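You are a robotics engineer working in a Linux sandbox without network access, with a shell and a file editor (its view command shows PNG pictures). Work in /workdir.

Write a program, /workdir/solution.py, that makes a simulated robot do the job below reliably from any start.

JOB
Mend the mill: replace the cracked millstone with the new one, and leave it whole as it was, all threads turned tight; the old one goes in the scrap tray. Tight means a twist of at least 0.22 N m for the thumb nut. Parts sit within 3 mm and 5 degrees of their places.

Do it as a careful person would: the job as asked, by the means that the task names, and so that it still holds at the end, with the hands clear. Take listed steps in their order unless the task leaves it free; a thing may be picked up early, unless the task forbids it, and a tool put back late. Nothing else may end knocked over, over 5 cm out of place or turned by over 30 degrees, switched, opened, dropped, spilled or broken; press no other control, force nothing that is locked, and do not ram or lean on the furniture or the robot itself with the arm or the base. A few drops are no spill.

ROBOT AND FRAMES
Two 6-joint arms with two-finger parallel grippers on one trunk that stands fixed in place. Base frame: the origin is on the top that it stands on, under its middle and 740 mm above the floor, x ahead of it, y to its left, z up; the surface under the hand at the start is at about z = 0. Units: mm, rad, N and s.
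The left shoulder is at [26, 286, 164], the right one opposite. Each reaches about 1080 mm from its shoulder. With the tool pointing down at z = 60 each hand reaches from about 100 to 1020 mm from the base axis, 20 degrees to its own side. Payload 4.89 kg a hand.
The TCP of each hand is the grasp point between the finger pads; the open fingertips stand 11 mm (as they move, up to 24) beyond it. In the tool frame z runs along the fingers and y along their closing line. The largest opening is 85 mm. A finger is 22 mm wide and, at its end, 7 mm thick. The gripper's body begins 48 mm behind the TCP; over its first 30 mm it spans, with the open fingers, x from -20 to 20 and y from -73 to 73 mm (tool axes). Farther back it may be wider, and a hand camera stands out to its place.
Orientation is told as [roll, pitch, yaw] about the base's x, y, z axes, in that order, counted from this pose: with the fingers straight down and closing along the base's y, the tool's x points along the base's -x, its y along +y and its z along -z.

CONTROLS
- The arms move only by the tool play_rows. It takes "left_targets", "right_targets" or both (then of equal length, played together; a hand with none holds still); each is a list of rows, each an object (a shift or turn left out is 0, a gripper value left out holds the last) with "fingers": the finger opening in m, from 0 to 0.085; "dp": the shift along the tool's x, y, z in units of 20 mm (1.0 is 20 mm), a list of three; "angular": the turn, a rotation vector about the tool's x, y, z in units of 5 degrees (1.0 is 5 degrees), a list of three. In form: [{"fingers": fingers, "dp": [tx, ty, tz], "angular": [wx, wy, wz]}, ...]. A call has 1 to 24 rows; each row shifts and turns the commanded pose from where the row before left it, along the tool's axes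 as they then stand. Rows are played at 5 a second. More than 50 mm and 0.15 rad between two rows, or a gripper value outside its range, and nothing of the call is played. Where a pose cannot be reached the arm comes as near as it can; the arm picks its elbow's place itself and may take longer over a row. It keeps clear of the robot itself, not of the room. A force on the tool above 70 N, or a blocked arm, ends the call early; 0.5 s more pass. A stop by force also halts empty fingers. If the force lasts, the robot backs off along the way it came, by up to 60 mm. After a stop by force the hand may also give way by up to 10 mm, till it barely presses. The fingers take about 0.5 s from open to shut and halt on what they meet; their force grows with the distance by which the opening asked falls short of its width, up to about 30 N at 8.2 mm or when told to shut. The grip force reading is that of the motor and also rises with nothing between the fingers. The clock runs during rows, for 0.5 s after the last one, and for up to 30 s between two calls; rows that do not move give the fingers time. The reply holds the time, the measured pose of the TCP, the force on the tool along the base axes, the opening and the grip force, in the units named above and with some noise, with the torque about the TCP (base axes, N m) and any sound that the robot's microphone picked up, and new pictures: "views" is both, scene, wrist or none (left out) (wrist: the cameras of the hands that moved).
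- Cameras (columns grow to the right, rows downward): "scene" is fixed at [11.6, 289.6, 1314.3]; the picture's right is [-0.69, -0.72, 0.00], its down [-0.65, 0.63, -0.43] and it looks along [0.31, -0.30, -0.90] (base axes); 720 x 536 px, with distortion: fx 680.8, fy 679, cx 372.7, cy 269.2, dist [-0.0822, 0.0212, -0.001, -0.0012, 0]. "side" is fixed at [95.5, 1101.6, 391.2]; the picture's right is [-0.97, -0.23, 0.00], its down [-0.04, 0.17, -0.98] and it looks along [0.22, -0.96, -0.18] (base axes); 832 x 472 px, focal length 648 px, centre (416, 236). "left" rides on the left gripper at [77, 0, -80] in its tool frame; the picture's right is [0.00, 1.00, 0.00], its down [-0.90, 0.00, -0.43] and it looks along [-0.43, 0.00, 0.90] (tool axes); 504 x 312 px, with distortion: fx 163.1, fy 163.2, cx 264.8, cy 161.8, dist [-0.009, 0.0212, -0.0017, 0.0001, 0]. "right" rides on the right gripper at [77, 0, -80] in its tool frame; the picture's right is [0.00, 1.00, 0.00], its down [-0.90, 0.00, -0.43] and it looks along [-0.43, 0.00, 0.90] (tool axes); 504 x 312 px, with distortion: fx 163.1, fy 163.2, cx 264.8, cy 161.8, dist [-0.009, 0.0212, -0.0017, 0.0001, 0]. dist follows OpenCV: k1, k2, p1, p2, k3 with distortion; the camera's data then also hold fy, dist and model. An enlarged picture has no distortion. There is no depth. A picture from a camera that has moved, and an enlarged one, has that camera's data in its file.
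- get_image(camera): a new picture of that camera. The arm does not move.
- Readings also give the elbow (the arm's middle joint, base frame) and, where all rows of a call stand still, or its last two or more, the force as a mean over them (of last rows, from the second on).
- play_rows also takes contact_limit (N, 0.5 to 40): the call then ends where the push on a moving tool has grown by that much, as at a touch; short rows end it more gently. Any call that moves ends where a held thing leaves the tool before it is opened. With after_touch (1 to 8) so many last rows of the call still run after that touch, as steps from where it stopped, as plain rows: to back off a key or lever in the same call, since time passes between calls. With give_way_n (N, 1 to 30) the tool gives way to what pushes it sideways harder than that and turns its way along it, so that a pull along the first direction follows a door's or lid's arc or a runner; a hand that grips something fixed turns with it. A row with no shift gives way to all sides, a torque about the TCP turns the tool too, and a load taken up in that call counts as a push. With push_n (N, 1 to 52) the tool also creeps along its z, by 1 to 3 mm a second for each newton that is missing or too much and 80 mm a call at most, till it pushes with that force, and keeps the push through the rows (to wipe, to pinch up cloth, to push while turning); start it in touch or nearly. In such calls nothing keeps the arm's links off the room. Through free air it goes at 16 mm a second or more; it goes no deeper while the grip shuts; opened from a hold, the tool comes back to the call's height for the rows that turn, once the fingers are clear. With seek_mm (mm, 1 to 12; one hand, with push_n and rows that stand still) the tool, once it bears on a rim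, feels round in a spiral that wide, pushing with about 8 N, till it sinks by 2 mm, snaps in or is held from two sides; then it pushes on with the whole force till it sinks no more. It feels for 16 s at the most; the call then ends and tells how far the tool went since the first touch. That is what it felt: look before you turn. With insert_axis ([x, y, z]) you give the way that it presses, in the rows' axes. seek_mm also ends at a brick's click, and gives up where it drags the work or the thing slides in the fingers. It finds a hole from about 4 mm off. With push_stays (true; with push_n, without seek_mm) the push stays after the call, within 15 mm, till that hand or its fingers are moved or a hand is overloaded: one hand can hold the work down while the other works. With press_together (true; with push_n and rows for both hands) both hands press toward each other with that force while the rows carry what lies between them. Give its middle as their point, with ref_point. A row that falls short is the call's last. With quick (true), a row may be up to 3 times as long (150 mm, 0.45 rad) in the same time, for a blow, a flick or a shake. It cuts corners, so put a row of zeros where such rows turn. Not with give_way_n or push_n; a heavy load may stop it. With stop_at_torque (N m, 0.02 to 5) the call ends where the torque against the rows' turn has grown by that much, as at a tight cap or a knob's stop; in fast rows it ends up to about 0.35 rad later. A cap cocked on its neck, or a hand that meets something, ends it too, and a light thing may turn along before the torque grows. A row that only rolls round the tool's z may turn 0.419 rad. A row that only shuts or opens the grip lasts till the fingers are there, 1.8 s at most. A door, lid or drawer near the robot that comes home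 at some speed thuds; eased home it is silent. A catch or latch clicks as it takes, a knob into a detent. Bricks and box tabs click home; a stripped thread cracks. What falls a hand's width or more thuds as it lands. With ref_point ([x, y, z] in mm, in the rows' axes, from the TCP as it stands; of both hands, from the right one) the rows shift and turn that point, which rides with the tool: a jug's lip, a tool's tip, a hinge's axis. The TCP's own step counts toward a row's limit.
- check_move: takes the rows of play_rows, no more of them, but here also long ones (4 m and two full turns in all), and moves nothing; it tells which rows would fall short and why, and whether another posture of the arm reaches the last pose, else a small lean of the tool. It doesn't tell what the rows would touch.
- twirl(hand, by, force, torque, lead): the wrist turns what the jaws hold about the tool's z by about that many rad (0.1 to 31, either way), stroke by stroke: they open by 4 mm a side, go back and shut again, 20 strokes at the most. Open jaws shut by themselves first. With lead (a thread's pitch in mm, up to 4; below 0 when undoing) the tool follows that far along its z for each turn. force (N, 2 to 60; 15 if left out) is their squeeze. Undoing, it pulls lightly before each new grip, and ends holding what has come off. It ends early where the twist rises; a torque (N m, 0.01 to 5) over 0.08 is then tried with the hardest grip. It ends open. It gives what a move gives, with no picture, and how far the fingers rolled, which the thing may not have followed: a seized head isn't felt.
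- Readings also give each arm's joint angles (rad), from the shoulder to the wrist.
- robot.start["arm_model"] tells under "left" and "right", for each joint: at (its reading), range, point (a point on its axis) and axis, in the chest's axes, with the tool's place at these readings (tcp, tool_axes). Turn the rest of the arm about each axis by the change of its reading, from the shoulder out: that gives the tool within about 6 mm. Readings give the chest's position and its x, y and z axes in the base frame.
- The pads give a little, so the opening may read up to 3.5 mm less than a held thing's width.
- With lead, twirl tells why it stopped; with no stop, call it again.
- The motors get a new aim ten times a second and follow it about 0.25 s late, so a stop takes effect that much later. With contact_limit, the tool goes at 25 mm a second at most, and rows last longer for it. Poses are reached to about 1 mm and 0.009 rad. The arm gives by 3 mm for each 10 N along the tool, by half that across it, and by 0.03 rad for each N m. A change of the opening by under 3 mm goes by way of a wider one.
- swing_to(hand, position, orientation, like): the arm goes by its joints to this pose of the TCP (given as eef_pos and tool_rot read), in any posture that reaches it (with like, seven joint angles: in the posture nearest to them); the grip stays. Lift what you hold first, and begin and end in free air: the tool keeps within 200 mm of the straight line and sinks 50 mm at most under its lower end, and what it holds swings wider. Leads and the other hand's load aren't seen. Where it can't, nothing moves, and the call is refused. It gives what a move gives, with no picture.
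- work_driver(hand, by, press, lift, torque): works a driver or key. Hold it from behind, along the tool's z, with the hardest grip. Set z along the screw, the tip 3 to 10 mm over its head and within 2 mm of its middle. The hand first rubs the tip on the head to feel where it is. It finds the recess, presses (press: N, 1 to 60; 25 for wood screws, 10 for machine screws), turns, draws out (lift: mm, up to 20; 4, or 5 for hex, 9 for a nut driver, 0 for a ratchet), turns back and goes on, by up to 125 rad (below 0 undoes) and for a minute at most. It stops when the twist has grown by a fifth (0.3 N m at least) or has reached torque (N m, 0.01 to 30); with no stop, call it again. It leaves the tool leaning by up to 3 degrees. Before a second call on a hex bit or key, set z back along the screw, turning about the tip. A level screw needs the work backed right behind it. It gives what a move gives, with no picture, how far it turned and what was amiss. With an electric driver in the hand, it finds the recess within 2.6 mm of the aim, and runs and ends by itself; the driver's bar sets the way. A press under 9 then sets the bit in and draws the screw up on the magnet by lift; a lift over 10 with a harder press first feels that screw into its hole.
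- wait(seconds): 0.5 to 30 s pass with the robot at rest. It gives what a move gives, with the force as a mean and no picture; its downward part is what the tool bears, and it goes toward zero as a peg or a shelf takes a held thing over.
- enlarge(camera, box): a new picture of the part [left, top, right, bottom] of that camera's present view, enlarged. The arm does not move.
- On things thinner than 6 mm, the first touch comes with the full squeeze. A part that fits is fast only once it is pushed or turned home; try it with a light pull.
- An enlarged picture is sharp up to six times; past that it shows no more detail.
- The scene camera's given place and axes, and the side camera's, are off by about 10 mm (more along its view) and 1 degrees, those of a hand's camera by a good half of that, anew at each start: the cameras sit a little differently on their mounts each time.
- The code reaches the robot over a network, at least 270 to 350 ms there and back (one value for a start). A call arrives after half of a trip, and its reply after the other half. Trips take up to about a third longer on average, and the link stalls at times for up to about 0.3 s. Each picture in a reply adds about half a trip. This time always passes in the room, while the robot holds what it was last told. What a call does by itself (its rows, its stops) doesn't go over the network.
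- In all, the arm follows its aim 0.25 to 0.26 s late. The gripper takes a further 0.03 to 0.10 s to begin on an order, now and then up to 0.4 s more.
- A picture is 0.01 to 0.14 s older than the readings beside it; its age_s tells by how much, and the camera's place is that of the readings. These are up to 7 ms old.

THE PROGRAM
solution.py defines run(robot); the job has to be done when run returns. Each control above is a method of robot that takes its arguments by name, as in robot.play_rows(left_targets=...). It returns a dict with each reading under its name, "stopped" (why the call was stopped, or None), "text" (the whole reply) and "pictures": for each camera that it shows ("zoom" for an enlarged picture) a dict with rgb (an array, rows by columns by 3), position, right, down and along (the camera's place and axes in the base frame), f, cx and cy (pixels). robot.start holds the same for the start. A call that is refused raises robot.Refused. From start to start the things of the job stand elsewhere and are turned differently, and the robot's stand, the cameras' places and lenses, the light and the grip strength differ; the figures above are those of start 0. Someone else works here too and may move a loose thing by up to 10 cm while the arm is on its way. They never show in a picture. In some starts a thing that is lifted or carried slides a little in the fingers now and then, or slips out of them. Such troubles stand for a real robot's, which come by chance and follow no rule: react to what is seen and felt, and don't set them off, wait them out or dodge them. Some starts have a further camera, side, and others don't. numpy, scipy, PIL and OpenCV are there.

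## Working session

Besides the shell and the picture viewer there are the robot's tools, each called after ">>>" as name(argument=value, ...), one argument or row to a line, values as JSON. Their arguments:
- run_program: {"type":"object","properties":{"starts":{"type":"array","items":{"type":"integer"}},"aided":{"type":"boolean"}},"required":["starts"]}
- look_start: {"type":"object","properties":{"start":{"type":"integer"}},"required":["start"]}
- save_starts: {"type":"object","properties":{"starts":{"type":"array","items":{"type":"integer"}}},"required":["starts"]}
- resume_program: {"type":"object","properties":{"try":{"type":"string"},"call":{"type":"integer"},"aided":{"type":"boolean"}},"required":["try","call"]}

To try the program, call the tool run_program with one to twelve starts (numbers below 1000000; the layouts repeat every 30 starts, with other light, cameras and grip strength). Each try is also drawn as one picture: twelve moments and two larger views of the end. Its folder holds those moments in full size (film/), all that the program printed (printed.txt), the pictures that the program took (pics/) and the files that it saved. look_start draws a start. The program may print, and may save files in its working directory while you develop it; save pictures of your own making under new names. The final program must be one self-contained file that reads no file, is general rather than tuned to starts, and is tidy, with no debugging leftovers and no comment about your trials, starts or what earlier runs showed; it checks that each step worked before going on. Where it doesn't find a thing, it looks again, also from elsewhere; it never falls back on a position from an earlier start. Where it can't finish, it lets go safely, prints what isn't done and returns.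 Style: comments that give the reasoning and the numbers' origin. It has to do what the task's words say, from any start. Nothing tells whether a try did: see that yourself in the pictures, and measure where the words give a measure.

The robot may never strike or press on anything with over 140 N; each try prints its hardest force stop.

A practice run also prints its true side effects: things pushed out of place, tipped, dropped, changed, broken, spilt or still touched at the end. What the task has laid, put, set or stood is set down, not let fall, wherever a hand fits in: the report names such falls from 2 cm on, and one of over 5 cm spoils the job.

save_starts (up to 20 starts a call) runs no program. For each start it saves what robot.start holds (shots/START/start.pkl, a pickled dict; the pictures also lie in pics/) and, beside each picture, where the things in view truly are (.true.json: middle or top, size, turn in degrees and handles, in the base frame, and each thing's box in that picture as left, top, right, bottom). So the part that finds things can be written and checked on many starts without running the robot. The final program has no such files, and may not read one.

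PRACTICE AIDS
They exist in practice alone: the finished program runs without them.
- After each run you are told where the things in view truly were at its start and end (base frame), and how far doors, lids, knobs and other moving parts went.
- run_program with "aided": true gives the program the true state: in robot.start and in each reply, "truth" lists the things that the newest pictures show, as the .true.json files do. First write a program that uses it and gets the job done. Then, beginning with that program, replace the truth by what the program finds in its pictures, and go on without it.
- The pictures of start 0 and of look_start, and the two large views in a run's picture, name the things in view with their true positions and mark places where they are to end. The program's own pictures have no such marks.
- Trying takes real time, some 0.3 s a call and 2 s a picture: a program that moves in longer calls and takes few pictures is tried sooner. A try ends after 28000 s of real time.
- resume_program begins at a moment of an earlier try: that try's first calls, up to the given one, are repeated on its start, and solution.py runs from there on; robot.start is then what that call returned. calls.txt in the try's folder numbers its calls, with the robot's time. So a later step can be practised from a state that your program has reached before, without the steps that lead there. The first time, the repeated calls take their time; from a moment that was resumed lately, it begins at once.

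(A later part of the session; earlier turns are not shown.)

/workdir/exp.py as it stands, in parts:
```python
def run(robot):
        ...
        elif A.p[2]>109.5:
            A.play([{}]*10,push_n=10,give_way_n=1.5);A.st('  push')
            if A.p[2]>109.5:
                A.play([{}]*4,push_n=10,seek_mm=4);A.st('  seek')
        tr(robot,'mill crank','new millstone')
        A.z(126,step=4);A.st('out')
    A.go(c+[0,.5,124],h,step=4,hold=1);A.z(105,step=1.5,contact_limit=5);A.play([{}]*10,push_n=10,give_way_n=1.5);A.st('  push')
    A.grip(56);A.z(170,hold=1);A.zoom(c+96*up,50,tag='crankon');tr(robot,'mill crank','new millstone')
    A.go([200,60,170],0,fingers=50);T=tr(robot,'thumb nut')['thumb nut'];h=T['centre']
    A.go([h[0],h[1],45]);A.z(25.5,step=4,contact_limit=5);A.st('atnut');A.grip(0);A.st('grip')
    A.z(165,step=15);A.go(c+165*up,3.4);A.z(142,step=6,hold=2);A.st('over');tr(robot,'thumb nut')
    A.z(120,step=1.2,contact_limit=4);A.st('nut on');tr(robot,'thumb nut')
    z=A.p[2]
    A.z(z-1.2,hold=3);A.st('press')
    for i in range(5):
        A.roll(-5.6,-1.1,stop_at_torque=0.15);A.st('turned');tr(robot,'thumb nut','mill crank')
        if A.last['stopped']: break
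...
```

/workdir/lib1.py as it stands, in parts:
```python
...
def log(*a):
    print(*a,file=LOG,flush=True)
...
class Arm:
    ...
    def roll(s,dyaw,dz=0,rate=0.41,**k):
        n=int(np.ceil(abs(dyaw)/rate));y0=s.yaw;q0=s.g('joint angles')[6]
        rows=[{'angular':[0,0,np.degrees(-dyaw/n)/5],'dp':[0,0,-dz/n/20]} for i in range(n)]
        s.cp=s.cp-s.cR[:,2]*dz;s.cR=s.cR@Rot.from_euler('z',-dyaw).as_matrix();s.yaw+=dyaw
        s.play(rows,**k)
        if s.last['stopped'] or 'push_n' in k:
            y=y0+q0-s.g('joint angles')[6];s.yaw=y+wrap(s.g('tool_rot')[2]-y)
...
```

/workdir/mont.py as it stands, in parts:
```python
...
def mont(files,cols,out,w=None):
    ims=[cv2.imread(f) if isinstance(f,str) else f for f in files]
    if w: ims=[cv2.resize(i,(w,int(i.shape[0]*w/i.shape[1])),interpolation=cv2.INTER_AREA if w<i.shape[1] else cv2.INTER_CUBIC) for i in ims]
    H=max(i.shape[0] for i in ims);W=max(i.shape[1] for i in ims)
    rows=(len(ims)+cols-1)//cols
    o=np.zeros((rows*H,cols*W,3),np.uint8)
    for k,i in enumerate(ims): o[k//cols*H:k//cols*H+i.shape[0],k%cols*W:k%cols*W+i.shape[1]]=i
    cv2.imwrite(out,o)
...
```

View /workdir/v/a.png

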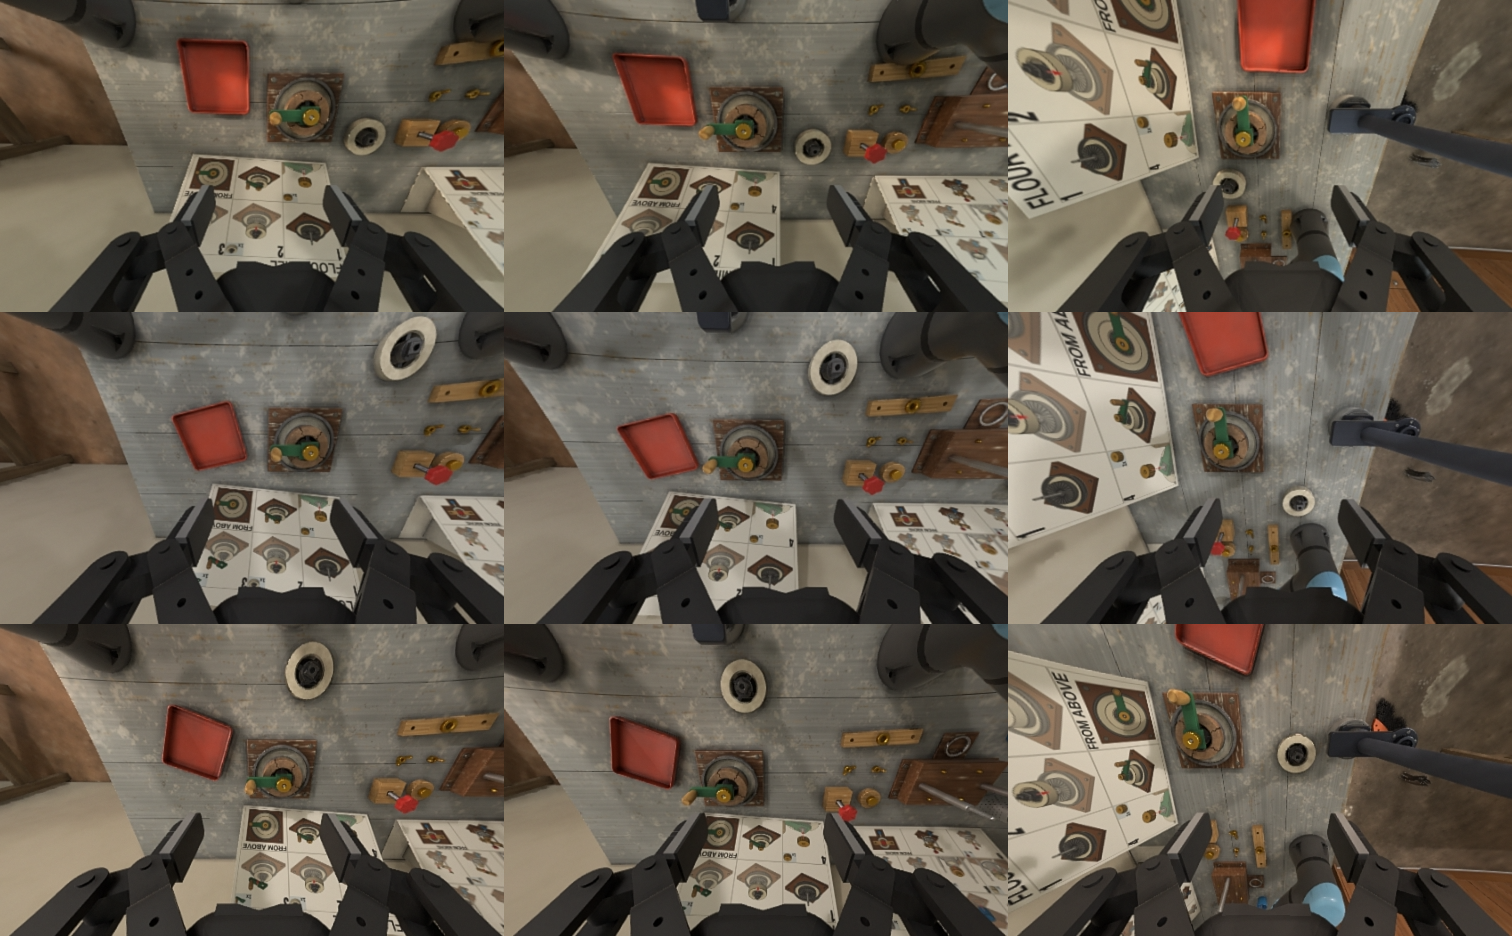

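View /workdir/v/b.png

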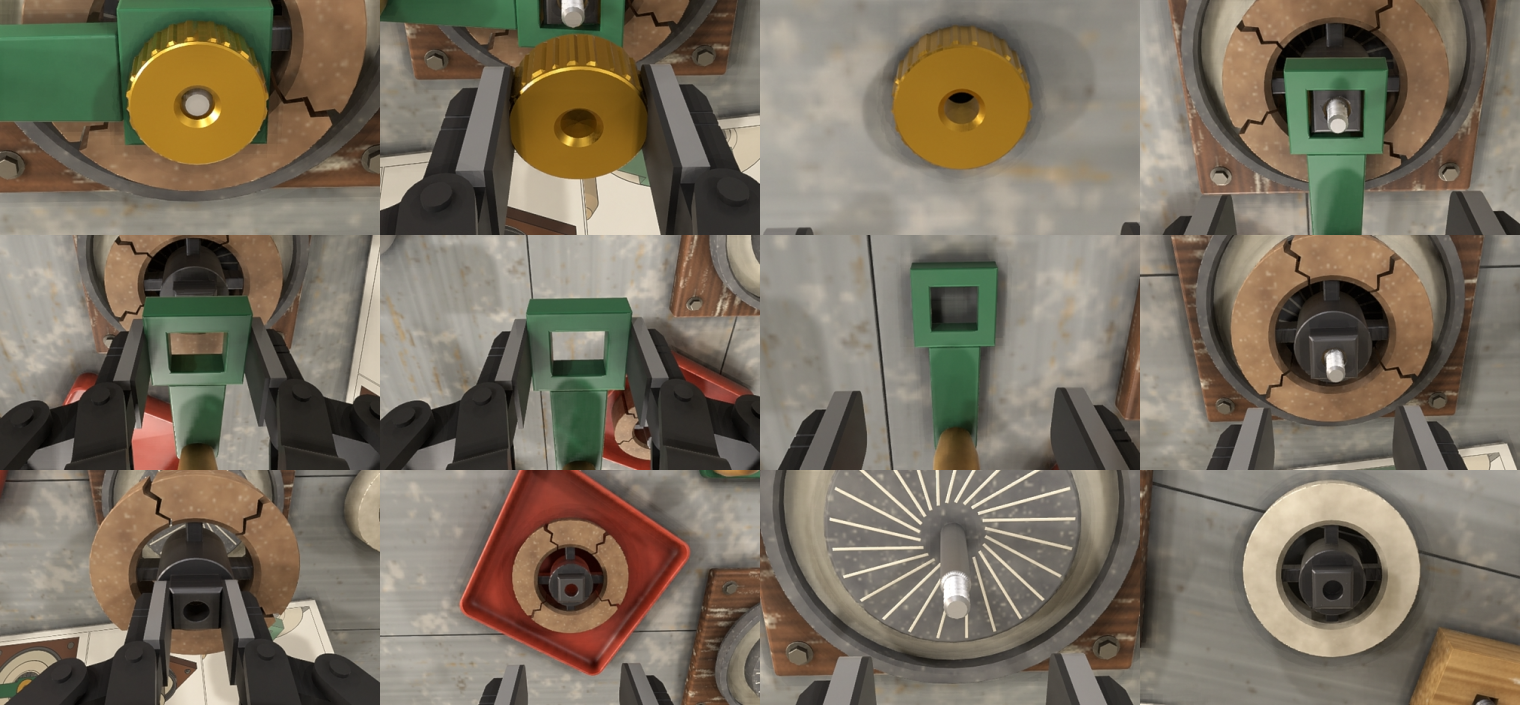

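View /workdir/start0/pics/000_scene.png

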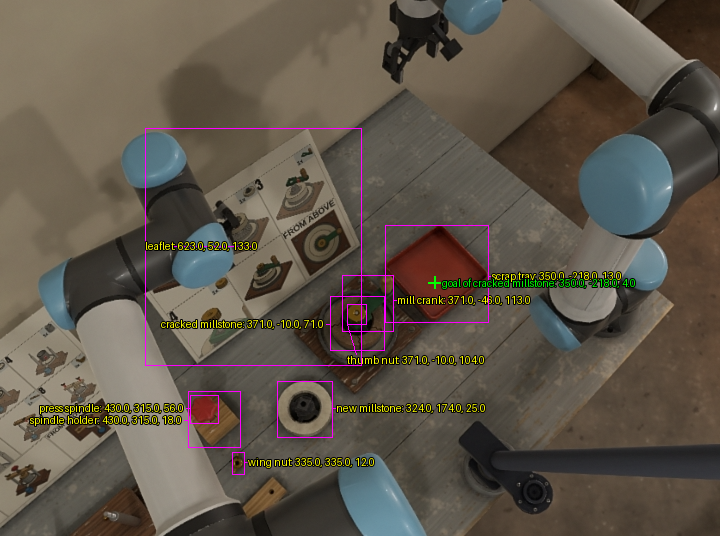

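```bash
cd /workdir; cat > t0.py <<'E'
import pickle,glob,numpy as np,cv2,json
np.set_printoptions(precision=3,suppress=True,linewidth=200)
def proj(pic,P):
    ax=np.array([pic['right'],pic['down'],pic['along']]);q=(P-pic['position'])@ax.T;x=q[:,:2]/q[:,2:]
    if 'dist' in pic:
        r2=(x**2).sum(1,keepdims=True);k=pic['dist'];x=x*(1+k[0]*r2+k[1]*r2*r2)
    return x*pic['f']+[pic['cx'],pic['cy']]
for s in (1,3,7,11,17,20):
    d=pickle.load(open(f'runs/010_start{s}/survey0.pkl','rb'));pic=d['pics']['right']
    g=np.stack(np.meshgrid(np.arange(60,400,10.),np.arange(-300,250,10.),[0.]),-1).reshape(-1,3)
    uv=proj(pic,g).round().astype(int);ok=(uv[:,0]>=0)&(uv[:,0]<504)&(uv[:,1]>=0)&(uv[:,1]<312);c=pic['rgb'][uv[ok,1],uv[ok,0]].astype(float)
    ch=c/c.sum(1,keepdims=True);m=np.median(ch,0)
    for _ in range(3):
        dd=np.linalg.norm(ch-m,axis=1);k=dd<np.median(dd);m=np.median(ch[k],0)
    tab=np.median(c[k],0);print(s,'table',tab,'sd',ch[k].std(0))
    for n in ('new0','heldnew'):
        z=pickle.load(open(f'runs/010_start{s}/{n}.pkl','rb'));im=z['zoom']['rgb']/tab
        t=[t for t in z['truth'] if t['name']=='new millstone'][0];c0=np.array(t['centre'])
        out=[]
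        for r,h in ((42,1),(14,13),(75,-25)):
            a=np.linspace(0,6.28,40);uv=proj(z['zoom'],c0+np.c_[r*np.cos(a),r*np.sin(a),0*a+h]).round().astype(int);uv=np.clip(uv,0,[503,311])
            out.append(np.median(im[uv[:,1],uv[:,0]],0))
        print('   ',n,*out)
E
python3 t0.py; python3 -c "
import pickle
d=pickle.load(open('/workdir/shots/0/start.pkl','rb'));m=d['arm_model']['right']
print(m)
z=pickle.load(open('/workdir/runs/010_start1/cal0.pkl','rb'));print({k:v for k,v in z['zoom'].items() if k!='rgb'},z['p'])
"
```

```text
1 table [111. 105.  91.] sd [0.004 0.002 0.003]
    new0 [1.486 1.448 1.335] [0.369 0.381 0.385] [0.955 0.981 0.995]
    heldnew [1.401 1.386 1.269] [0.838 0.867 0.907] [1.081 1.076 1.044]
3 table [110. 109. 102.] sd [0.003 0.001 0.003]
    new0 [1.841 1.757 1.637] [0.509 0.495 0.52 ] [1.214 1.211 1.221]
    heldnew [1.627 1.537 1.407] [0.591 0.56  0.569] [1.105 1.064 0.995]
7 table [115. 108.  97.] sd [0.003 0.002 0.003]
    new0 [1.57  1.532 1.381] [0.339 0.333 0.335] [1.022 1.046 1.031]
    heldnew [1.578 1.537 1.402] [0.426 0.421 0.433] [1.078 1.065 1.021]
11 table [109. 117. 116.] sd [0.003 0.002 0.003]
    new0 [1.78  1.688 1.586] [0.495 0.496 0.53 ] [1.151 1.145 1.147]
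    heldnew [1.858 1.774 1.668] [0.417 0.406 0.422] [1.427 1.406 1.388]
17 table [107. 115. 111.] sd [0.002 0.001 0.002]
    new0 [1.958 1.839 1.707] [0.5   0.5   0.532] [1.196 1.183 1.18 ]
    heldnew [1.617 1.526 1.428] [0.28  0.287 0.297] [1.29  1.27  1.252]
20 table [103.  98.  91.] sd [0.003 0.002 0.003]
    new0 [1.621 1.551 1.407] [0.374 0.367 0.363] [0.981 0.98  0.94 ]
    heldnew [1.442 1.372 1.225] [0.282 0.27  0.275] [1.063 1.    0.94 ]
{'at': [-0.17226, 0.05917, 0.0, 1.55596, 1.61617, 1.57307, -0.17314], 'range': [[-2.96706, 2.96706], [-1.65806, 1.95477], [0.0, 0.0], [0.03491, 2.86234], [-1.15192, 4.76475], [-2.96706, 2.96706], [-3.05433, 3.05433]], 'point': [[60.0, -420.0, 0.0], [83.7, -284.0, 0.0], [83.7, -284.0, 0.0], [86.0, -417.4, 424.3], [471.8, -484.5, 406.9], [493.5, -359.4, 406.9], [592.1, -376.8, 307.0]], 'axis': [[0.0, 0.0, 1.0], [0.1714, 0.9852, 0.0], [0.0, 0.0, 0.0], [0.1714, 0.9852, 0.0], [-0.1714, -0.9852, 0.0], [-0.9852, 0.1714, -0.0011], [0.0007, -0.0025, -1.0]], 'slides': [False, False, False, False, False, False, False], 'tcp': [592.2, -377.2, 165.0], 'tool_axes': [[-1.0, -0.0008, -0.0007], [-0.0008, 1.0, -0.0025], [0.0007, -0.0025, -1.0]]}
{'position': array([346. ,  40.6, 260.8]), 'right': array([-8.e-04, -1.e+00, -5.e-04]), 'down': array([-9.023e-01,  5.000e-04,  4.312e-01]), 'along': array([-4.312e-01,  9.000e-04, -9.023e-01]), 'f': 864.2, 'cx': 250.9, 'cy': 136.3, 'age_s': 0.033} [269.9  40.1 180.4]
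```

```bash
cd /workdir; python3 -c "
import pickle,cv2,mont
ims=[cv2.imread(f'shots/{s}/pics/000_right.png')[:200] for s in range(30)]
mont.mont(ims,5,'v/a.png',300)"
```

```text
(no output)
```

View /workdir/v/a.png

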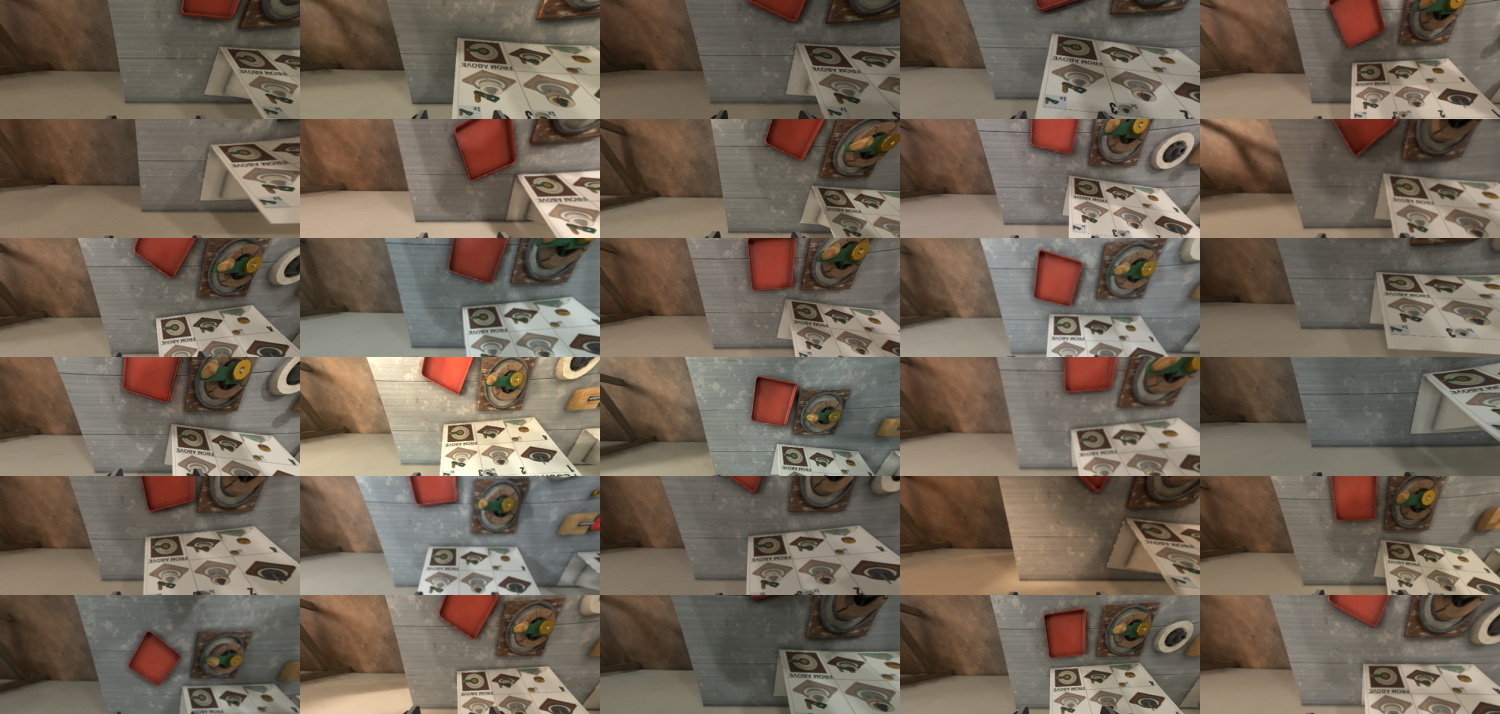

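```bash
cd /workdir; cat > p1.py <<'E'
"""Mend the mill: swap the cracked millstone for the new one.

The right hand does the work and its camera does the looking. In the order of the leaflet the
thumb nut, the crank and the cracked stone come off; the new stone, the crank and the nut go on.

Units are mm, rad, N and N m. A pose is a 4 x 4 matrix in the base frame. A part's own frame has
its origin where its hole meets its underside, z up along the hole, x along the crank's arm.
"""
from dataclasses import dataclass
from typing import Callable

import cv2
import numpy as np
from scipy.ndimage import map_coordinates
from scipy.optimize import least_squares
from scipy.spatial.transform import Rotation

UP = np.array([0.0, 0.0, 1.0])
QUARTER = np.pi / 2


# ---------------------------------------------------------------- geometry

def pose(position=(0, 0, 0), yaw=0.0):
    result = np.eye(4)
    result[:3, :3] = Rotation.from_rotvec(yaw * UP).as_matrix()
    result[:3, 3] = position
    return result


def motion(six):
    """The pose of a shift (first three numbers) and a rotation vector (last three)."""
    result = pose(six[:3])
    result[:3, :3] = Rotation.from_rotvec(six[3:]).as_matrix()
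    return result


def place(frame, points):
    return points @ frame[:3, :3].T + frame[:3, 3]


def shifted(frame, by):
    return pose(by) @ frame


def raised(frame, by):
    return shifted(frame, by * UP)


def yaw_of(frame):
    return np.arctan2(frame[1, 0], frame[0, 0])


def tilt_of(frame):
    return np.arccos(np.clip(frame[2, 2], -1, 1))


def apart(a, b):
    """The level distance between two poses."""
    return np.linalg.norm(a[:2, 3] - b[:2, 3])


def wrap(angle, period=2 * np.pi):
    return (angle + period / 2) % period - period / 2


def grid(xs, ys, z=0.0):
    return np.stack(np.meshgrid(xs, ys, [z], indexing="ij"), -1).reshape(-1, 3)


# The tool's axes with the fingers straight down and no yaw; the camera is then on the -x side.
FINGERS_DOWN = np.diag([-1.0, 1.0, -1.0, 1.0])


def hand_at(position, yaw):
    return pose(position, yaw) @ FINGERS_DOWN


# ---------------------------------------------------------------- the parts
# An outline is an array of rows (point, level normal); a face is an array of points.

def circle(radius, z, count=36):
    angle = np.arange(count) * 2 * np.pi / count
    normal = np.stack([np.cos(angle), np.sin(angle), 0 * angle], -1)
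    return np.hstack([radius * normal + z * UP, normal])


def line(x0, x1, y, z, count):
    """An edge along x."""
    return np.array([[x, y, z, 0, 1, 0] for x in np.linspace(x0, x1, count)])


def fourfold(outline):
    turns = [pose(yaw=k * QUARTER) for k in range(4)]
    return np.vstack([np.hstack([place(t, outline[:, :3]), place(t, outline[:, 3:])]) for t in turns])


def square(half, z, count=8):
    return fourfold(line(-0.8 * half, 0.8 * half, half, z, count))


def rings(z, *radii):
    return np.vstack([circle(radius, z, 12)[:, :3] for radius in radii])


def ramp(value, low, high):
    return np.clip((value - low) / (high - low), 0, 1)


# Colours are counted with the grey table as (1, 1, 1). Each test gives 0 to 1. Its two limits lie
# between the part's own value and that of the nearest look-alike, both named beside it.

def share(rgb, weights):
    return rgb @ np.array(weights, np.float32) / (rgb.sum(-1) + 0.2)


def brass(rgb):
    return ramp(np.minimum(share(rgb, (1, 0, -1)), share(rgb, (0, 1, -1))), 0.15, 0.25)  # 0.33; wood 0.15


def green(rgb):
    return ramp(np.minimum(share(rgb, (-1, 1, 0)), share(rgb, (0, 1, -1))), 0.02, 0.07)  # 0.12; table 0


def red(rgb):
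    return ramp(share(rgb, (1, -2, 1)), 0.12, 0.22)  # 0.3; the mill's wooden base 0.09


def lightness(rgb):
    """Logarithmic, so that a stone's ring beats its iron hub (4 to 1) alike in sun and shade."""
    return np.log(rgb.mean(-1) + 0.05) / np.log(3)


def cream(rgb):
    return lightness(rgb) - ramp(share(rgb, (1, 0, -1)), 0.08, 0.14)  # 0.04; brown stone 0.16


def brown(rgb):
    return lightness(rgb) - 1 + ramp(share(rgb, (1, 0, -1)), 0.06, 0.12) - red(rgb)


@dataclass
class Part:
    name: str
    colour: Callable     # high on `face`, low on `ground`, however the part is turned
    face: np.ndarray
    ground: np.ndarray
    outline: np.ndarray
    period: float        # the turn after which it looks the same; 0 for a round part
    radius: float        # how far it extends from its hole
    height: float
    width: float = 0.0   # between the fingers
    opening: float = 0.0
    grasp: float = 0.0   # the TCP's height over the underside when it is held
    weight: float = 0.0


# The sizes are measured on the parts. Nearly shut, the fingertips stand 22 to 24 mm beyond the
# TCP, so each `grasp` leaves them about 2 mm above whatever lies under the gripped faces.
NUT = Part("thumb nut", brass, rings(16, 9, 13), rings(16, 27),
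           np.vstack([circle(16.5, 16, 48), circle(5.8, 16, 24)]),
           period=0, radius=17, height=16, width=34, opening=46, grasp=25.5, weight=1.1)
CRANK = Part("crank", green, rings(12, 17.5, 19), np.vstack([rings(12, 3, 3), rings(12, 38)]),
             np.vstack([square(19.5, 12), square(12, 12),
                        line(25, 60, 11.5, 11, 8), line(25, 60, -11.5, 11, 8)]),
             period=2 * np.pi, radius=94, height=58, width=40, opening=56, grasp=24, weight=1.7)
STONE_OUTLINE = np.vstack([circle(52, 26, 48), circle(33, 26), circle(5.5, 50, 16), square(9.5, 50, 5),
                           fourfold(line(21, 28, 3, 22, 3)), fourfold(line(21, 28, -3, 22, 3))])
STONE = dict(face=rings(26, 38, 47), ground=np.vstack([rings(26, 8, 20), rings(26, 72)]),
             outline=STONE_OUTLINE, period=QUARTER, radius=52, height=50,
             width=22, opening=40, grasp=62.5, weight=5.4)
OLD_STONE = Part("cracked millstone", brown, **STONE)
NEW_STONE = Part("new millstone", cream, **STONE)
TRAY = Part("scrap tray", red, rings(15, 62, 70), rings(15, 125), square(80, 25, 14),
            period=QUARTER, radius=110, height=25)


# ---------------------------------------------------------------- seeing

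class Eye:
    """The hand camera: its pose in the tool frame, its lens, and the colour that grey has in it."""

    def __init__(self, picture, tool):
        camera = pose(picture["position"])
        camera[:3, :3] = np.stack([picture["right"], picture["down"], picture["along"]], 1)
        self.mount = np.linalg.inv(tool) @ camera
        self.focal = picture["f"]
        self.centre = np.array([picture["cx"], picture["cy"]])
        self.size = np.array(picture["rgb"].shape[1::-1])
        self.grey = np.full(3, 110.0)

    def box(self, tool, points):
        """The part of the camera's picture that holds these points, or None if it has none."""
        local = place(np.linalg.inv(tool @ self.mount), points)
        pixels = local[:, :2] / np.maximum(local[:, 2:], 1) * self.focal + self.centre
        low, high = np.clip(pixels.min(0), 0, self.size), np.clip(pixels.max(0), 0, self.size)
        if (high - low).min() < 8:
            return None
        return [int(value) for value in np.r_[low, high]]


class View:
    """An enlarged (and so undistorted) picture, with the hand's pose and opening at the time."""

    def __init__(self, picture, eye, tool, gap):
        self.eye, self.tool, self.gap = eye, tool, gap
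        self.rgb = cv2.GaussianBlur(picture["rgb"].astype(np.float32), (0, 0), 0.8)
        self.focal = picture["f"]
        self.centre = np.array([picture["cx"], picture["cy"]])

    @property
    def camera(self):
        return self.tool @ self.eye.mount

    def project(self, points, camera=None):
        local = place(np.linalg.inv(self.camera if camera is None else camera), points)
        return local[..., :2] / np.maximum(local[..., 2:], 1) * self.focal + self.centre

    def sees(self, points):
        """Which points lie in the picture and not behind the gripper."""
        pixels = self.project(points)
        inside = ((pixels > 2) & (pixels < np.array(self.rgb.shape[1::-1]) - 3)).all(-1)
        lens = self.eye.mount[:3, 3]
        ray = place(np.linalg.inv(self.tool), points) - lens
        # Follow each ray through the slab that the 22 mm wide fingers fill.
        for x in (12, 0, -12):
            part = (x - lens[0]) / np.minimum(ray[..., 0], -1e-6)
            y, z = abs(lens[1] + part * ray[..., 1]), lens[2] + part * ray[..., 2]
            outer = self.gap / 2 + np.where(z > -6, 11, 32)
            inside &= ~((part < 1) & ((z < -30) | ((z < 25) & (y > self.gap / 2 - 1.5) & (y < outer))))
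        return inside

    def sample(self, image, points):
        pixels = self.project(points)
        return map_coordinates(image, [pixels[..., 1], pixels[..., 0]], order=1, mode="nearest")

    def colours(self, points):
        return np.stack([self.sample(self.rgb[..., k], points) for k in range(3)], -1) / self.eye.grey

    def likeness(self, part, places):
        """How much the colours round each place look like the part lying there; nan if unseen."""
        image = part.colour(self.rgb / self.eye.grey)
        means = []
        for points in (part.face, part.ground):
            points = places[:, None] + points
            seen = self.sees(points)
            total = (self.sample(image, points) * seen).sum(1)
            means.append(np.where(seen.mean(1) > 0.6, total / np.maximum(seen.sum(1), 1), np.nan))
        return means[0] - means[1]

    def contrast(self, points, normals, half):
        """The step in colour across an edge; the root evens out light and dark surfaces."""
        inner, outer = (np.sqrt(self.colours(points + side * half * normals)) for side in (-1, 1))
        return np.linalg.norm(outer - inner, axis=-1)

    def grain(self, frame):
        """The length that one pixel covers at this pose."""
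        return np.linalg.norm(frame[:3, 3] - self.camera[:3, 3]) / self.focal


def spots_like(views, part, places, count=4):
    """The `count` best distinct places for the part, as (likeness, place), best first.

    The worst view counts. A picture of the part on the leaflet is not at the part's height, so
    it falls on different places from different viewpoints and drops out.
    """
    score = np.nan_to_num(np.fmin.reduce([view.likeness(part, places) for view in views]), nan=-9)
    found = []
    for _ in range(count):
        best = score.argmax()
        found.append((score[best], places[best]))
        score[np.linalg.norm(places - places[best], axis=1) < 40] = -9
    return found


def edge_score(view, outline, frames, half):
    """The mean contrast along the outline at each pose. The cap keeps glints from ruling."""
    points = np.array([place(frame, outline[:, :3]) for frame in frames])
    normals = np.array([outline[:, 3:] @ frame[:3, :3].T for frame in frames])
    seen = view.sees(points)
    step = np.minimum(view.contrast(points, normals, half), 0.25)
    return (step * seen).sum(1) / np.maximum(seen.sum(1), 0.3 * len(outline))


def best_of(view, outline, frames, half):
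    return frames[edge_score(view, outline, frames, half).argmax()]


def fit(views, outline, start, slack, reaches=(2.5, 1.5, 1.0, 0.7)):
    """Draw the outline onto the edges in the pictures.

    `slack` says how far the pose may be off, along and about the part's axes. Returns the pose
    and the share of the visible outline that has an edge within half a millimetre or a pixel.
    """
    slack = np.array(slack, float)
    six = np.zeros(6)
    for reach in reaches:
        frame, matches = start @ motion(six), []
        for view in views:
            rows = outline[view.sees(place(frame, outline[:, :3]))]
            points, normals = place(frame, rows[:, :3]), rows[:, 3:] @ frame[:3, :3].T
            tangents = np.cross(frame[:3, 2], normals)
            grain = view.grain(frame)
            offsets = np.linspace(-1.5, 1.5, 31) * max(reach, 2 * grain)
            probes = points[:, None] + offsets[:, None] * normals[:, None]
            step = np.mean([view.contrast(probes + k * grain * tangents[:, None], normals[:, None], grain)
                            for k in (-1.5, 0, 1.5)], axis=0)
            # Only true peaks count; of those, the near and the strong.
            peaks = (step >= np.roll(step, 1, 1)) & (step >= np.roll(step, -1, 1))
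            peaks[:, [0, -1]] = False
            merit = peaks * np.sqrt(step) * np.exp(-(1.5 * offsets / offsets[-1]) ** 2)
            index = np.arange(len(rows)), merit.argmax(1)
            weight = ramp(step[index], 0.01, 0.06) * peaks[index]
            target = view.project(probes[index])
            across = (view.project(probes[index] + tangents) - target)[:, ::-1] * (1, -1)
            across *= grain / np.linalg.norm(across, axis=1, keepdims=True).clip(1e-6)
            matches.append((view, rows[:, :3], target, across, weight, max(0.5, grain)))

        def misses(trial):
            moved = start @ motion(trial)
            return [((view.project(place(moved, points)) - target) * across).sum(1)
                    for view, points, target, across, _, _ in matches]

        def residuals(trial):
            # A Cauchy loss, written out so that the slack terms stay plain squares.
            parts = [match[4] * np.sign(miss) * np.sqrt(np.log1p((2 * miss / match[5]) ** 2))
                     for miss, match in zip(misses(trial), matches)]
            return np.concatenate(parts + [trial / slack])

        six = least_squares(residuals, six, x_scale=slack, max_nfev=30).x
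    hits = np.concatenate([(abs(miss) < match[5]) & (match[4] > 0.3) for miss, match in zip(misses(six), matches)])
    return start @ motion(six), hits.sum() / max(len(hits), 0.3 * len(outline))


LEVEL = (5, 5, 0.05, 0.001, 0.001, 0.1)   # slack of a part that lies flat at a known height
FREE = (5, 5, 5, 0.1, 0.1, 0.1)           # of one that may lean
GRIPPED = (4, 0.3, 4, 0.01, 0.1, 0.01)    # of one between the pads: it slides and swings along them


def near(frame, reach, step):
    span = np.arange(-reach, reach + step / 2, step)
    return frame[:3, 3] + grid(span, span)


def pinpoint(view, part, guess, reach, slack=LEVEL):
    """The part's pose within `reach` of the guess: by colour first, then by its edges.

    Returns the pose, its likeness in colour and the share of its outline that was found.
    """
    likeness, middle = spots_like([view], part, near(guess, reach, max(1.5, reach / 25)), 1)[0]
    frame = pose(middle, yaw_of(guess))
    for spread, step in ((6, 1.0), (2, 0.5)):
        half = max(step, view.grain(frame))
        if part.period:
            turns = [frame @ pose(yaw=yaw) for yaw in np.arange(0, part.period, 0.03)]
            frame = best_turn(view, part, turns, 2 * half)
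        frame = best_of(view, part.outline, [pose(p, yaw_of(frame)) for p in near(frame, spread, step)], half)
    if part.period:
        frame = best_turn(view, part, [frame @ pose(yaw=yaw) for yaw in np.arange(0, part.period, 0.03)], half)
    frame, found = fit([view], part.outline, frame, slack)
    return frame, likeness, found


CRANK_ARM = grid(np.linspace(26, 60, 6), (-8, 0, 8), 11)


def best_turn(view, part, frames, half):
    score = edge_score(view, part.outline, frames, half)
    if part is CRANK:  # its hub is square; the arm tells which of the four turns it is
        score += 0.2 * green(view.colours(np.array([place(frame, CRANK_ARM) for frame in frames]))).mean(1)
    return frames[score.argmax()]
E
cat > t1.py <<'E'
exec(open('p1.py').read())
import pickle,glob,mont,time
np.set_printoptions(precision=2,suppress=True,linewidth=200)
def tool(d):
    T=np.eye(4);T[:3,:3]=d['R'];T[:3,3]=d['p'];return T
def load(f): return pickle.load(open(f,'rb'))
def draw(v,outline,T):
    im=cv2.resize(v.rgb[...,::-1].clip(0,255).astype(np.uint8),None,fx=2,fy=2,interpolation=cv2.INTER_CUBIC)
    P=place(T,outline[:,:3])
    for q,s in zip(v.project(P),v.sees(P)): cv2.circle(im,tuple(int(round(a)) for a in (q*2+.5)*4),6,(255,0,255) if s else (255,255,0),-1,cv2.LINE_AA,2)
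    return im
def calibrate(eye,views):
    seen=[]
    for v in views:
        T,l,f=pinpoint(v,NUT,raised(pose(v.tool[:3,3]*[1,1,0]),96),20,(5,5,5,.02,.02,.01));seen.append(v.project(place(T,16*UP)))
    def res(x):
        P=np.r_[x[6:],112]
        return np.concatenate([(v.project(P,v.camera@motion(x[:6]))-q)*v.grain(pose(P))/.15 for v,q in zip(views,seen)]+[x[:3]/6,x[3:6]/.01])
    r=least_squares(res,np.r_[np.zeros(6),views[0].tool[:2,3]],x_scale=[1,1,1,.01,.01,.01,1,1]);eye.mount=eye.mount@motion(r.x[:6])
    print('cal',r.x[:3],np.degrees(r.x[3:6]),r.x[6:],'rms',np.std(r.fun[:-6])*.15)
def setup(d):
    D=[load(f) for f in sorted(glob.glob(d+'/cal*.pkl'))]
    eye=Eye(D[0]['full'],tool(D[0]));eye.grey=GREY.get(d.split('start')[1],np.array([110,108,100.]))
    calibrate(eye,[View(x['zoom'],eye,tool(x),x['gap']) for x in D]);return eye
GREY={'1':[111,105,91.],'3':[110,109,102.],'7':[115,108,97.],'11':[109,117,116.],'17':[107,115,111.],'20':[103,98,91.]}
GREY={k:np.array(v) for k,v in GREY.items()}
def show(T): return T[:3,3],Rotation.from_matrix(T[:3,:3]).as_euler('xyz',degrees=True)
def tru(x,n):
    t=[t for t in x['truth'] if t['name']==n and 'centre' in t]
    return t and (t[0]['centre'],t[0]['yaw'],t[0]['tilt'],t[0]['foot_top_z'])
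if __name__=='__main__':
    ims=[]
    eye=setup('runs/008_start10')
    for n,part,name in (('cal0',NUT,'thumb nut'),('tablenut',NUT,'thumb nut'),('tablecrank',CRANK,'mill crank'),('sagcrank',CRANK,'mill crank'),('oldstone',OLD_STONE,'cracked millstone'),('tray',TRAY,'scrap tray'),('tray',OLD_STONE,'cracked millstone'),('new0',NEW_STONE,'new millstone'),('new1',NEW_STONE,'new millstone')):
        x=load(f'runs/008_start10/{n}.pkl');v=View(x['zoom'],eye,tool(x),x['gap']);t=tru(x,name)
        g=pose([t[0][0]+5,t[0][1]-4,t[3][0] if n!='sagcrank' else 85]);t0=time.time()
        T,l,f=pinpoint(v,part,g,45,FREE if n=='sagcrank' else LEVEL);print(n,*show(T),round(l,2),round(f,2),t,round(time.time()-t0,1));ims.append(draw(v,part.outline,T))
    mont.mont(ims,3,'v/a.png',640)
    for d in sorted(glob.glob('runs/010*')):
        eye=setup(d)
        for n in ('new0','new1'):
            x=load(f'{d}/{n}.pkl');v=View(x['zoom'],eye,tool(x),x['gap']);t=tru(x,'new millstone')
            T,l,f=pinpoint(v,NEW_STONE,pose([t[0][0]+5,t[0][1]-4,0]),40);print('  ',n,*show(T),round(l,2),round(f,2),t[0],t[1]%90)
E
python3 t1.py
```

```text
cal [-522.27 -138.73 -107.2 ] [-33.33  56.36 -25.42] [375.43 -56.68] rms 10.66457404294558
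cal0 [390.83 -61.19  96.  ] [ 0.  -0.   0.1] 0.36 0.33 ([370.0, -10.0, 104.0], -90.0, 0, [96.0, 112.0]) 0.1
tablenut [237.31  68.52   0.  ] [ 0.   -0.    0.05] 0.39 0.08 ([201.0, 61.0, 8.0], -166.0, 0, [0.0, 16.0]) 0.1
tablecrank [172.85 -37.61  -0.  ] [ -0.     0.   -63.38] 0.33 0.29 ([190.0, -75.0, 29.0], -90.0, 0, [0.0, 58.0]) 0.2
sagcrank [365.65 -17.87  84.83] [  -0.81   -0.96 -179.56] 0.31 0.36 ([370.0, -49.0, 111.0], -90.0, 8, [74.0, 147.0]) 0.2
oldstone [406.13 -51.02  46.  ] [-0.    0.   10.26] 0.58 0.47 ([370.0, -10.0, 71.0], -90.0, 0, [46.0, 96.0]) 0.2
tray [ 259.8  -206.83   -0.  ] [  0.01  -0.01 177.95] 0.56 0.46 ([285.0, -242.0, 13.0], -121.0, 0, [0.0, 25.0]) 0.1
tray [ 305.77 -234.47    4.  ] [  0.     0.   101.72] 0.76 0.63 ([284.0, -242.0, 29.0], -90.0, 0, [4.0, 54.0]) 0.2
new0 [394.19 197.4   -0.  ] [-0.    0.   23.12] 0.64 0.37 ([373.0, 198.0, 25.0], 105.0, 0, [0.0, 50.0]) 0.2
new1 [417.5  190.35  -0.  ] [-0.01 -0.   58.71] 0.53 0.39 ([373.0, 198.0, 25.0], 105.0, 0, [0.0, 50.0]) 0.3
cal [ -94.06    3.72 -153.  ] [ -1.65  14.79 -12.91] [266.9   41.61] rms 2.0598726668103815
   new0 [321.53 211.57   0.  ] [ -0.01  -0.   111.01] 0.53 0.34 [344.0, 228.0, 25.0] 1.0
   new1 [342.07 257.52  -0.  ] [-0.    0.01 42.  ] 0.52 0.37 [344.0, 228.0, 25.0] 1.0
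cal [ -67.99  -10.16 -110.2 ] [ -2.17  12.21 -17.73] [316.81  40.46] rms 1.6721175256948302
   new0 [ 32.55 121.54   0.  ] [-0.   -0.   93.16] 0.44 0.24 [47.0, 158.0, 25.0] 48.0
   new1 [ 11.2  184.17  -0.  ] [ -0.    -0.   102.71] 0.48 0.27 [47.0, 158.0, 25.0] 48.0
cal [-84.87  56.65 -34.2 ] [ 11.84  23.68 -23.67] [ 367.83 -209.68] rms 2.3207486908124095
   new0 [  77.48 -164.34   -0.01] [  0.01   0.   -98.85] 0.41 0.36 [112.0, -130.0, 25.0] 58.0
   new1 [  89.12 -111.51    0.  ] [-0.    0.   28.95] 0.91 0.36 [112.0, -130.0, 25.0] 58.0
cal [ -29.07    1.16 -125.15] [ -0.59   4.29 -24.3 ] [317.72  40.25] rms 1.406767530547804
   new0 [233.25 154.89   0.  ] [  0.    -0.   124.82] 0.52 0.31 [254.0, 197.0, 25.0] 13.0
   new1 [250.96 147.76  -0.  ] [-0.    0.01 65.27] 0.63 0.33 [254.0, 197.0, 25.0] 13.0
cal [ -68.09    8.16 -150.93] [ -1.02   9.56 -17.8 ] [317.    41.29] rms 1.7340939125550299
   new0 [ 92.17 195.97   0.  ] [-0.01 -0.   31.84] 0.48 0.29 [118.0, 240.0, 25.0] 4.0
   new1 [ 83.35 249.84  -0.  ] [-0.   -0.    2.13] 0.54 0.31 [118.0, 240.0, 25.0] 4.0
cal [ -50.03   -1.22 -137.67] [ -2.28   8.88 -26.62] [367.28  -9.07] rms 1.9147800547010487
   new0 [99.29  1.77 -0.  ] [ -0.     0.   101.63] 0.45 0.34 [132.0, 42.0, 25.0] 60.0
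   new1 [91.59 72.18 -0.  ] [ -0.    -0.   129.72] 0.65 0.3 [132.0, 42.0, 25.0] 60.0
```

View /workdir/v/a.png

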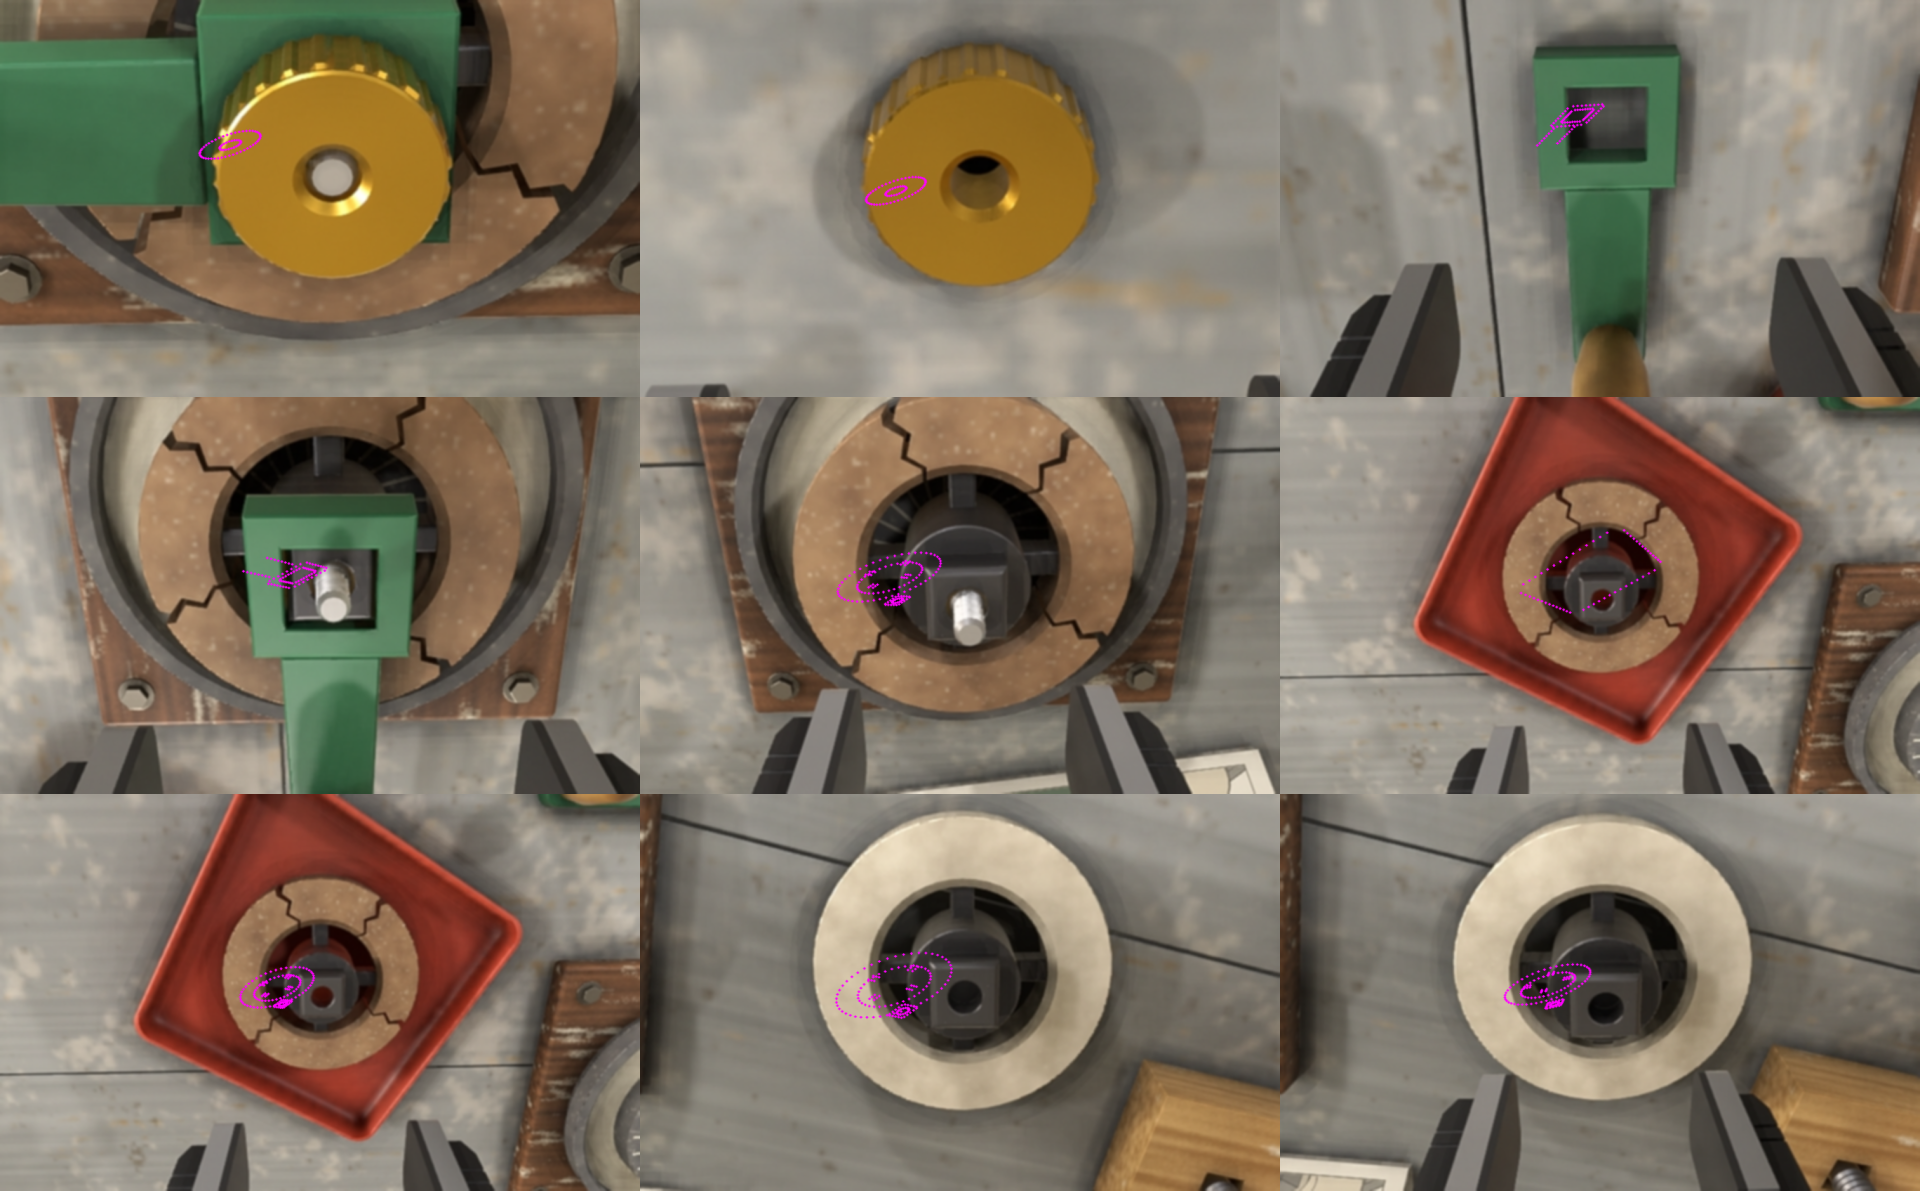

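```bash
cd /workdir; cat > t2.py <<'E'
from t1 import *
for d in ('runs/008_start10','runs/010_start7'):
    D=[load(f) for f in sorted(glob.glob(d+'/cal*.pkl'))]
    eye=Eye(D[0]['full'],tool(D[0]));ims=[]
    t=tru(D[0],'thumb nut')[0]
    for x in D:
        v=View(x['zoom'],eye,tool(x),x['gap'])
        T,l,f=pinpoint(v,NUT,pose([t[0],t[1],96]),25,(5,5,5,.02,.02,.01));print(x['p'],*show(T),round(l,2),round(f,2));ims.append(draw(v,NUT.outline,T))
mont.mont(ims,3,'v/a.png',500)
E
python3 t2.py
```

```text
[372.  -10.1 179.1] [362.84  -9.02 103.77] [-0.39  1.09 -0.  ] 1.0 0.99
[371.1  -9.9 179.9] [371.52  -2.92 103.4 ] [0.73 0.27 0.  ] 0.9 0.96
[370.6  -9.9 179.8] [369.77 -16.93 102.4 ] [-0.29 -0.61  0.  ] 0.98 1.0
[370.7  -9.6 179.9] [376.95 -11.22 101.81] [ 0.64 -0.03  0.  ] 0.94 1.0
[370.7 -10.6 258.3] [378.03 -10.27 103.53] [-0.04  0.12  0.  ] 0.96 0.97
[370.9  49.8 259.3] [371.03 -16.55 107.  ] [-0.09 -0.08  0.  ] 0.98 0.86
[431.3  -9.9 260.1] [364.4  -10.71 107.27] [ 0.02 -0.03 -0.  ] 0.99 0.9
[370.4  60.6 180.6] [363.85  -6.59 104.91] [-0.06  0.3  -0.  ] 1.0 0.97
[369.8 -77.9 179.6] [363.26 -10.27 101.13] [-1.81  1.12 -0.02] 1.0 0.92
[369.5  -9.1 180.3] [375.75  -7.32  97.24] [-0.43 -0.9   0.  ] 0.97 0.99
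[370.8  40.9 181. ] [373.13 -13.49  98.09] [-0.59 -0.05  0.  ] 1.0 0.93
[371.2  60.7 259.3] [373.   -12.73 100.39] [-0.13 -0.03  0.  ] 1.0 0.81
[369.3  -9.  179.2] [364.7  -12.67  97.63] [0.35 0.95 0.  ] 1.0 0.97
[370.1  -9.8 179.5] [367.61  -6.9   93.76] [-0.02  0.17  0.  ] 0.95 0.96
```

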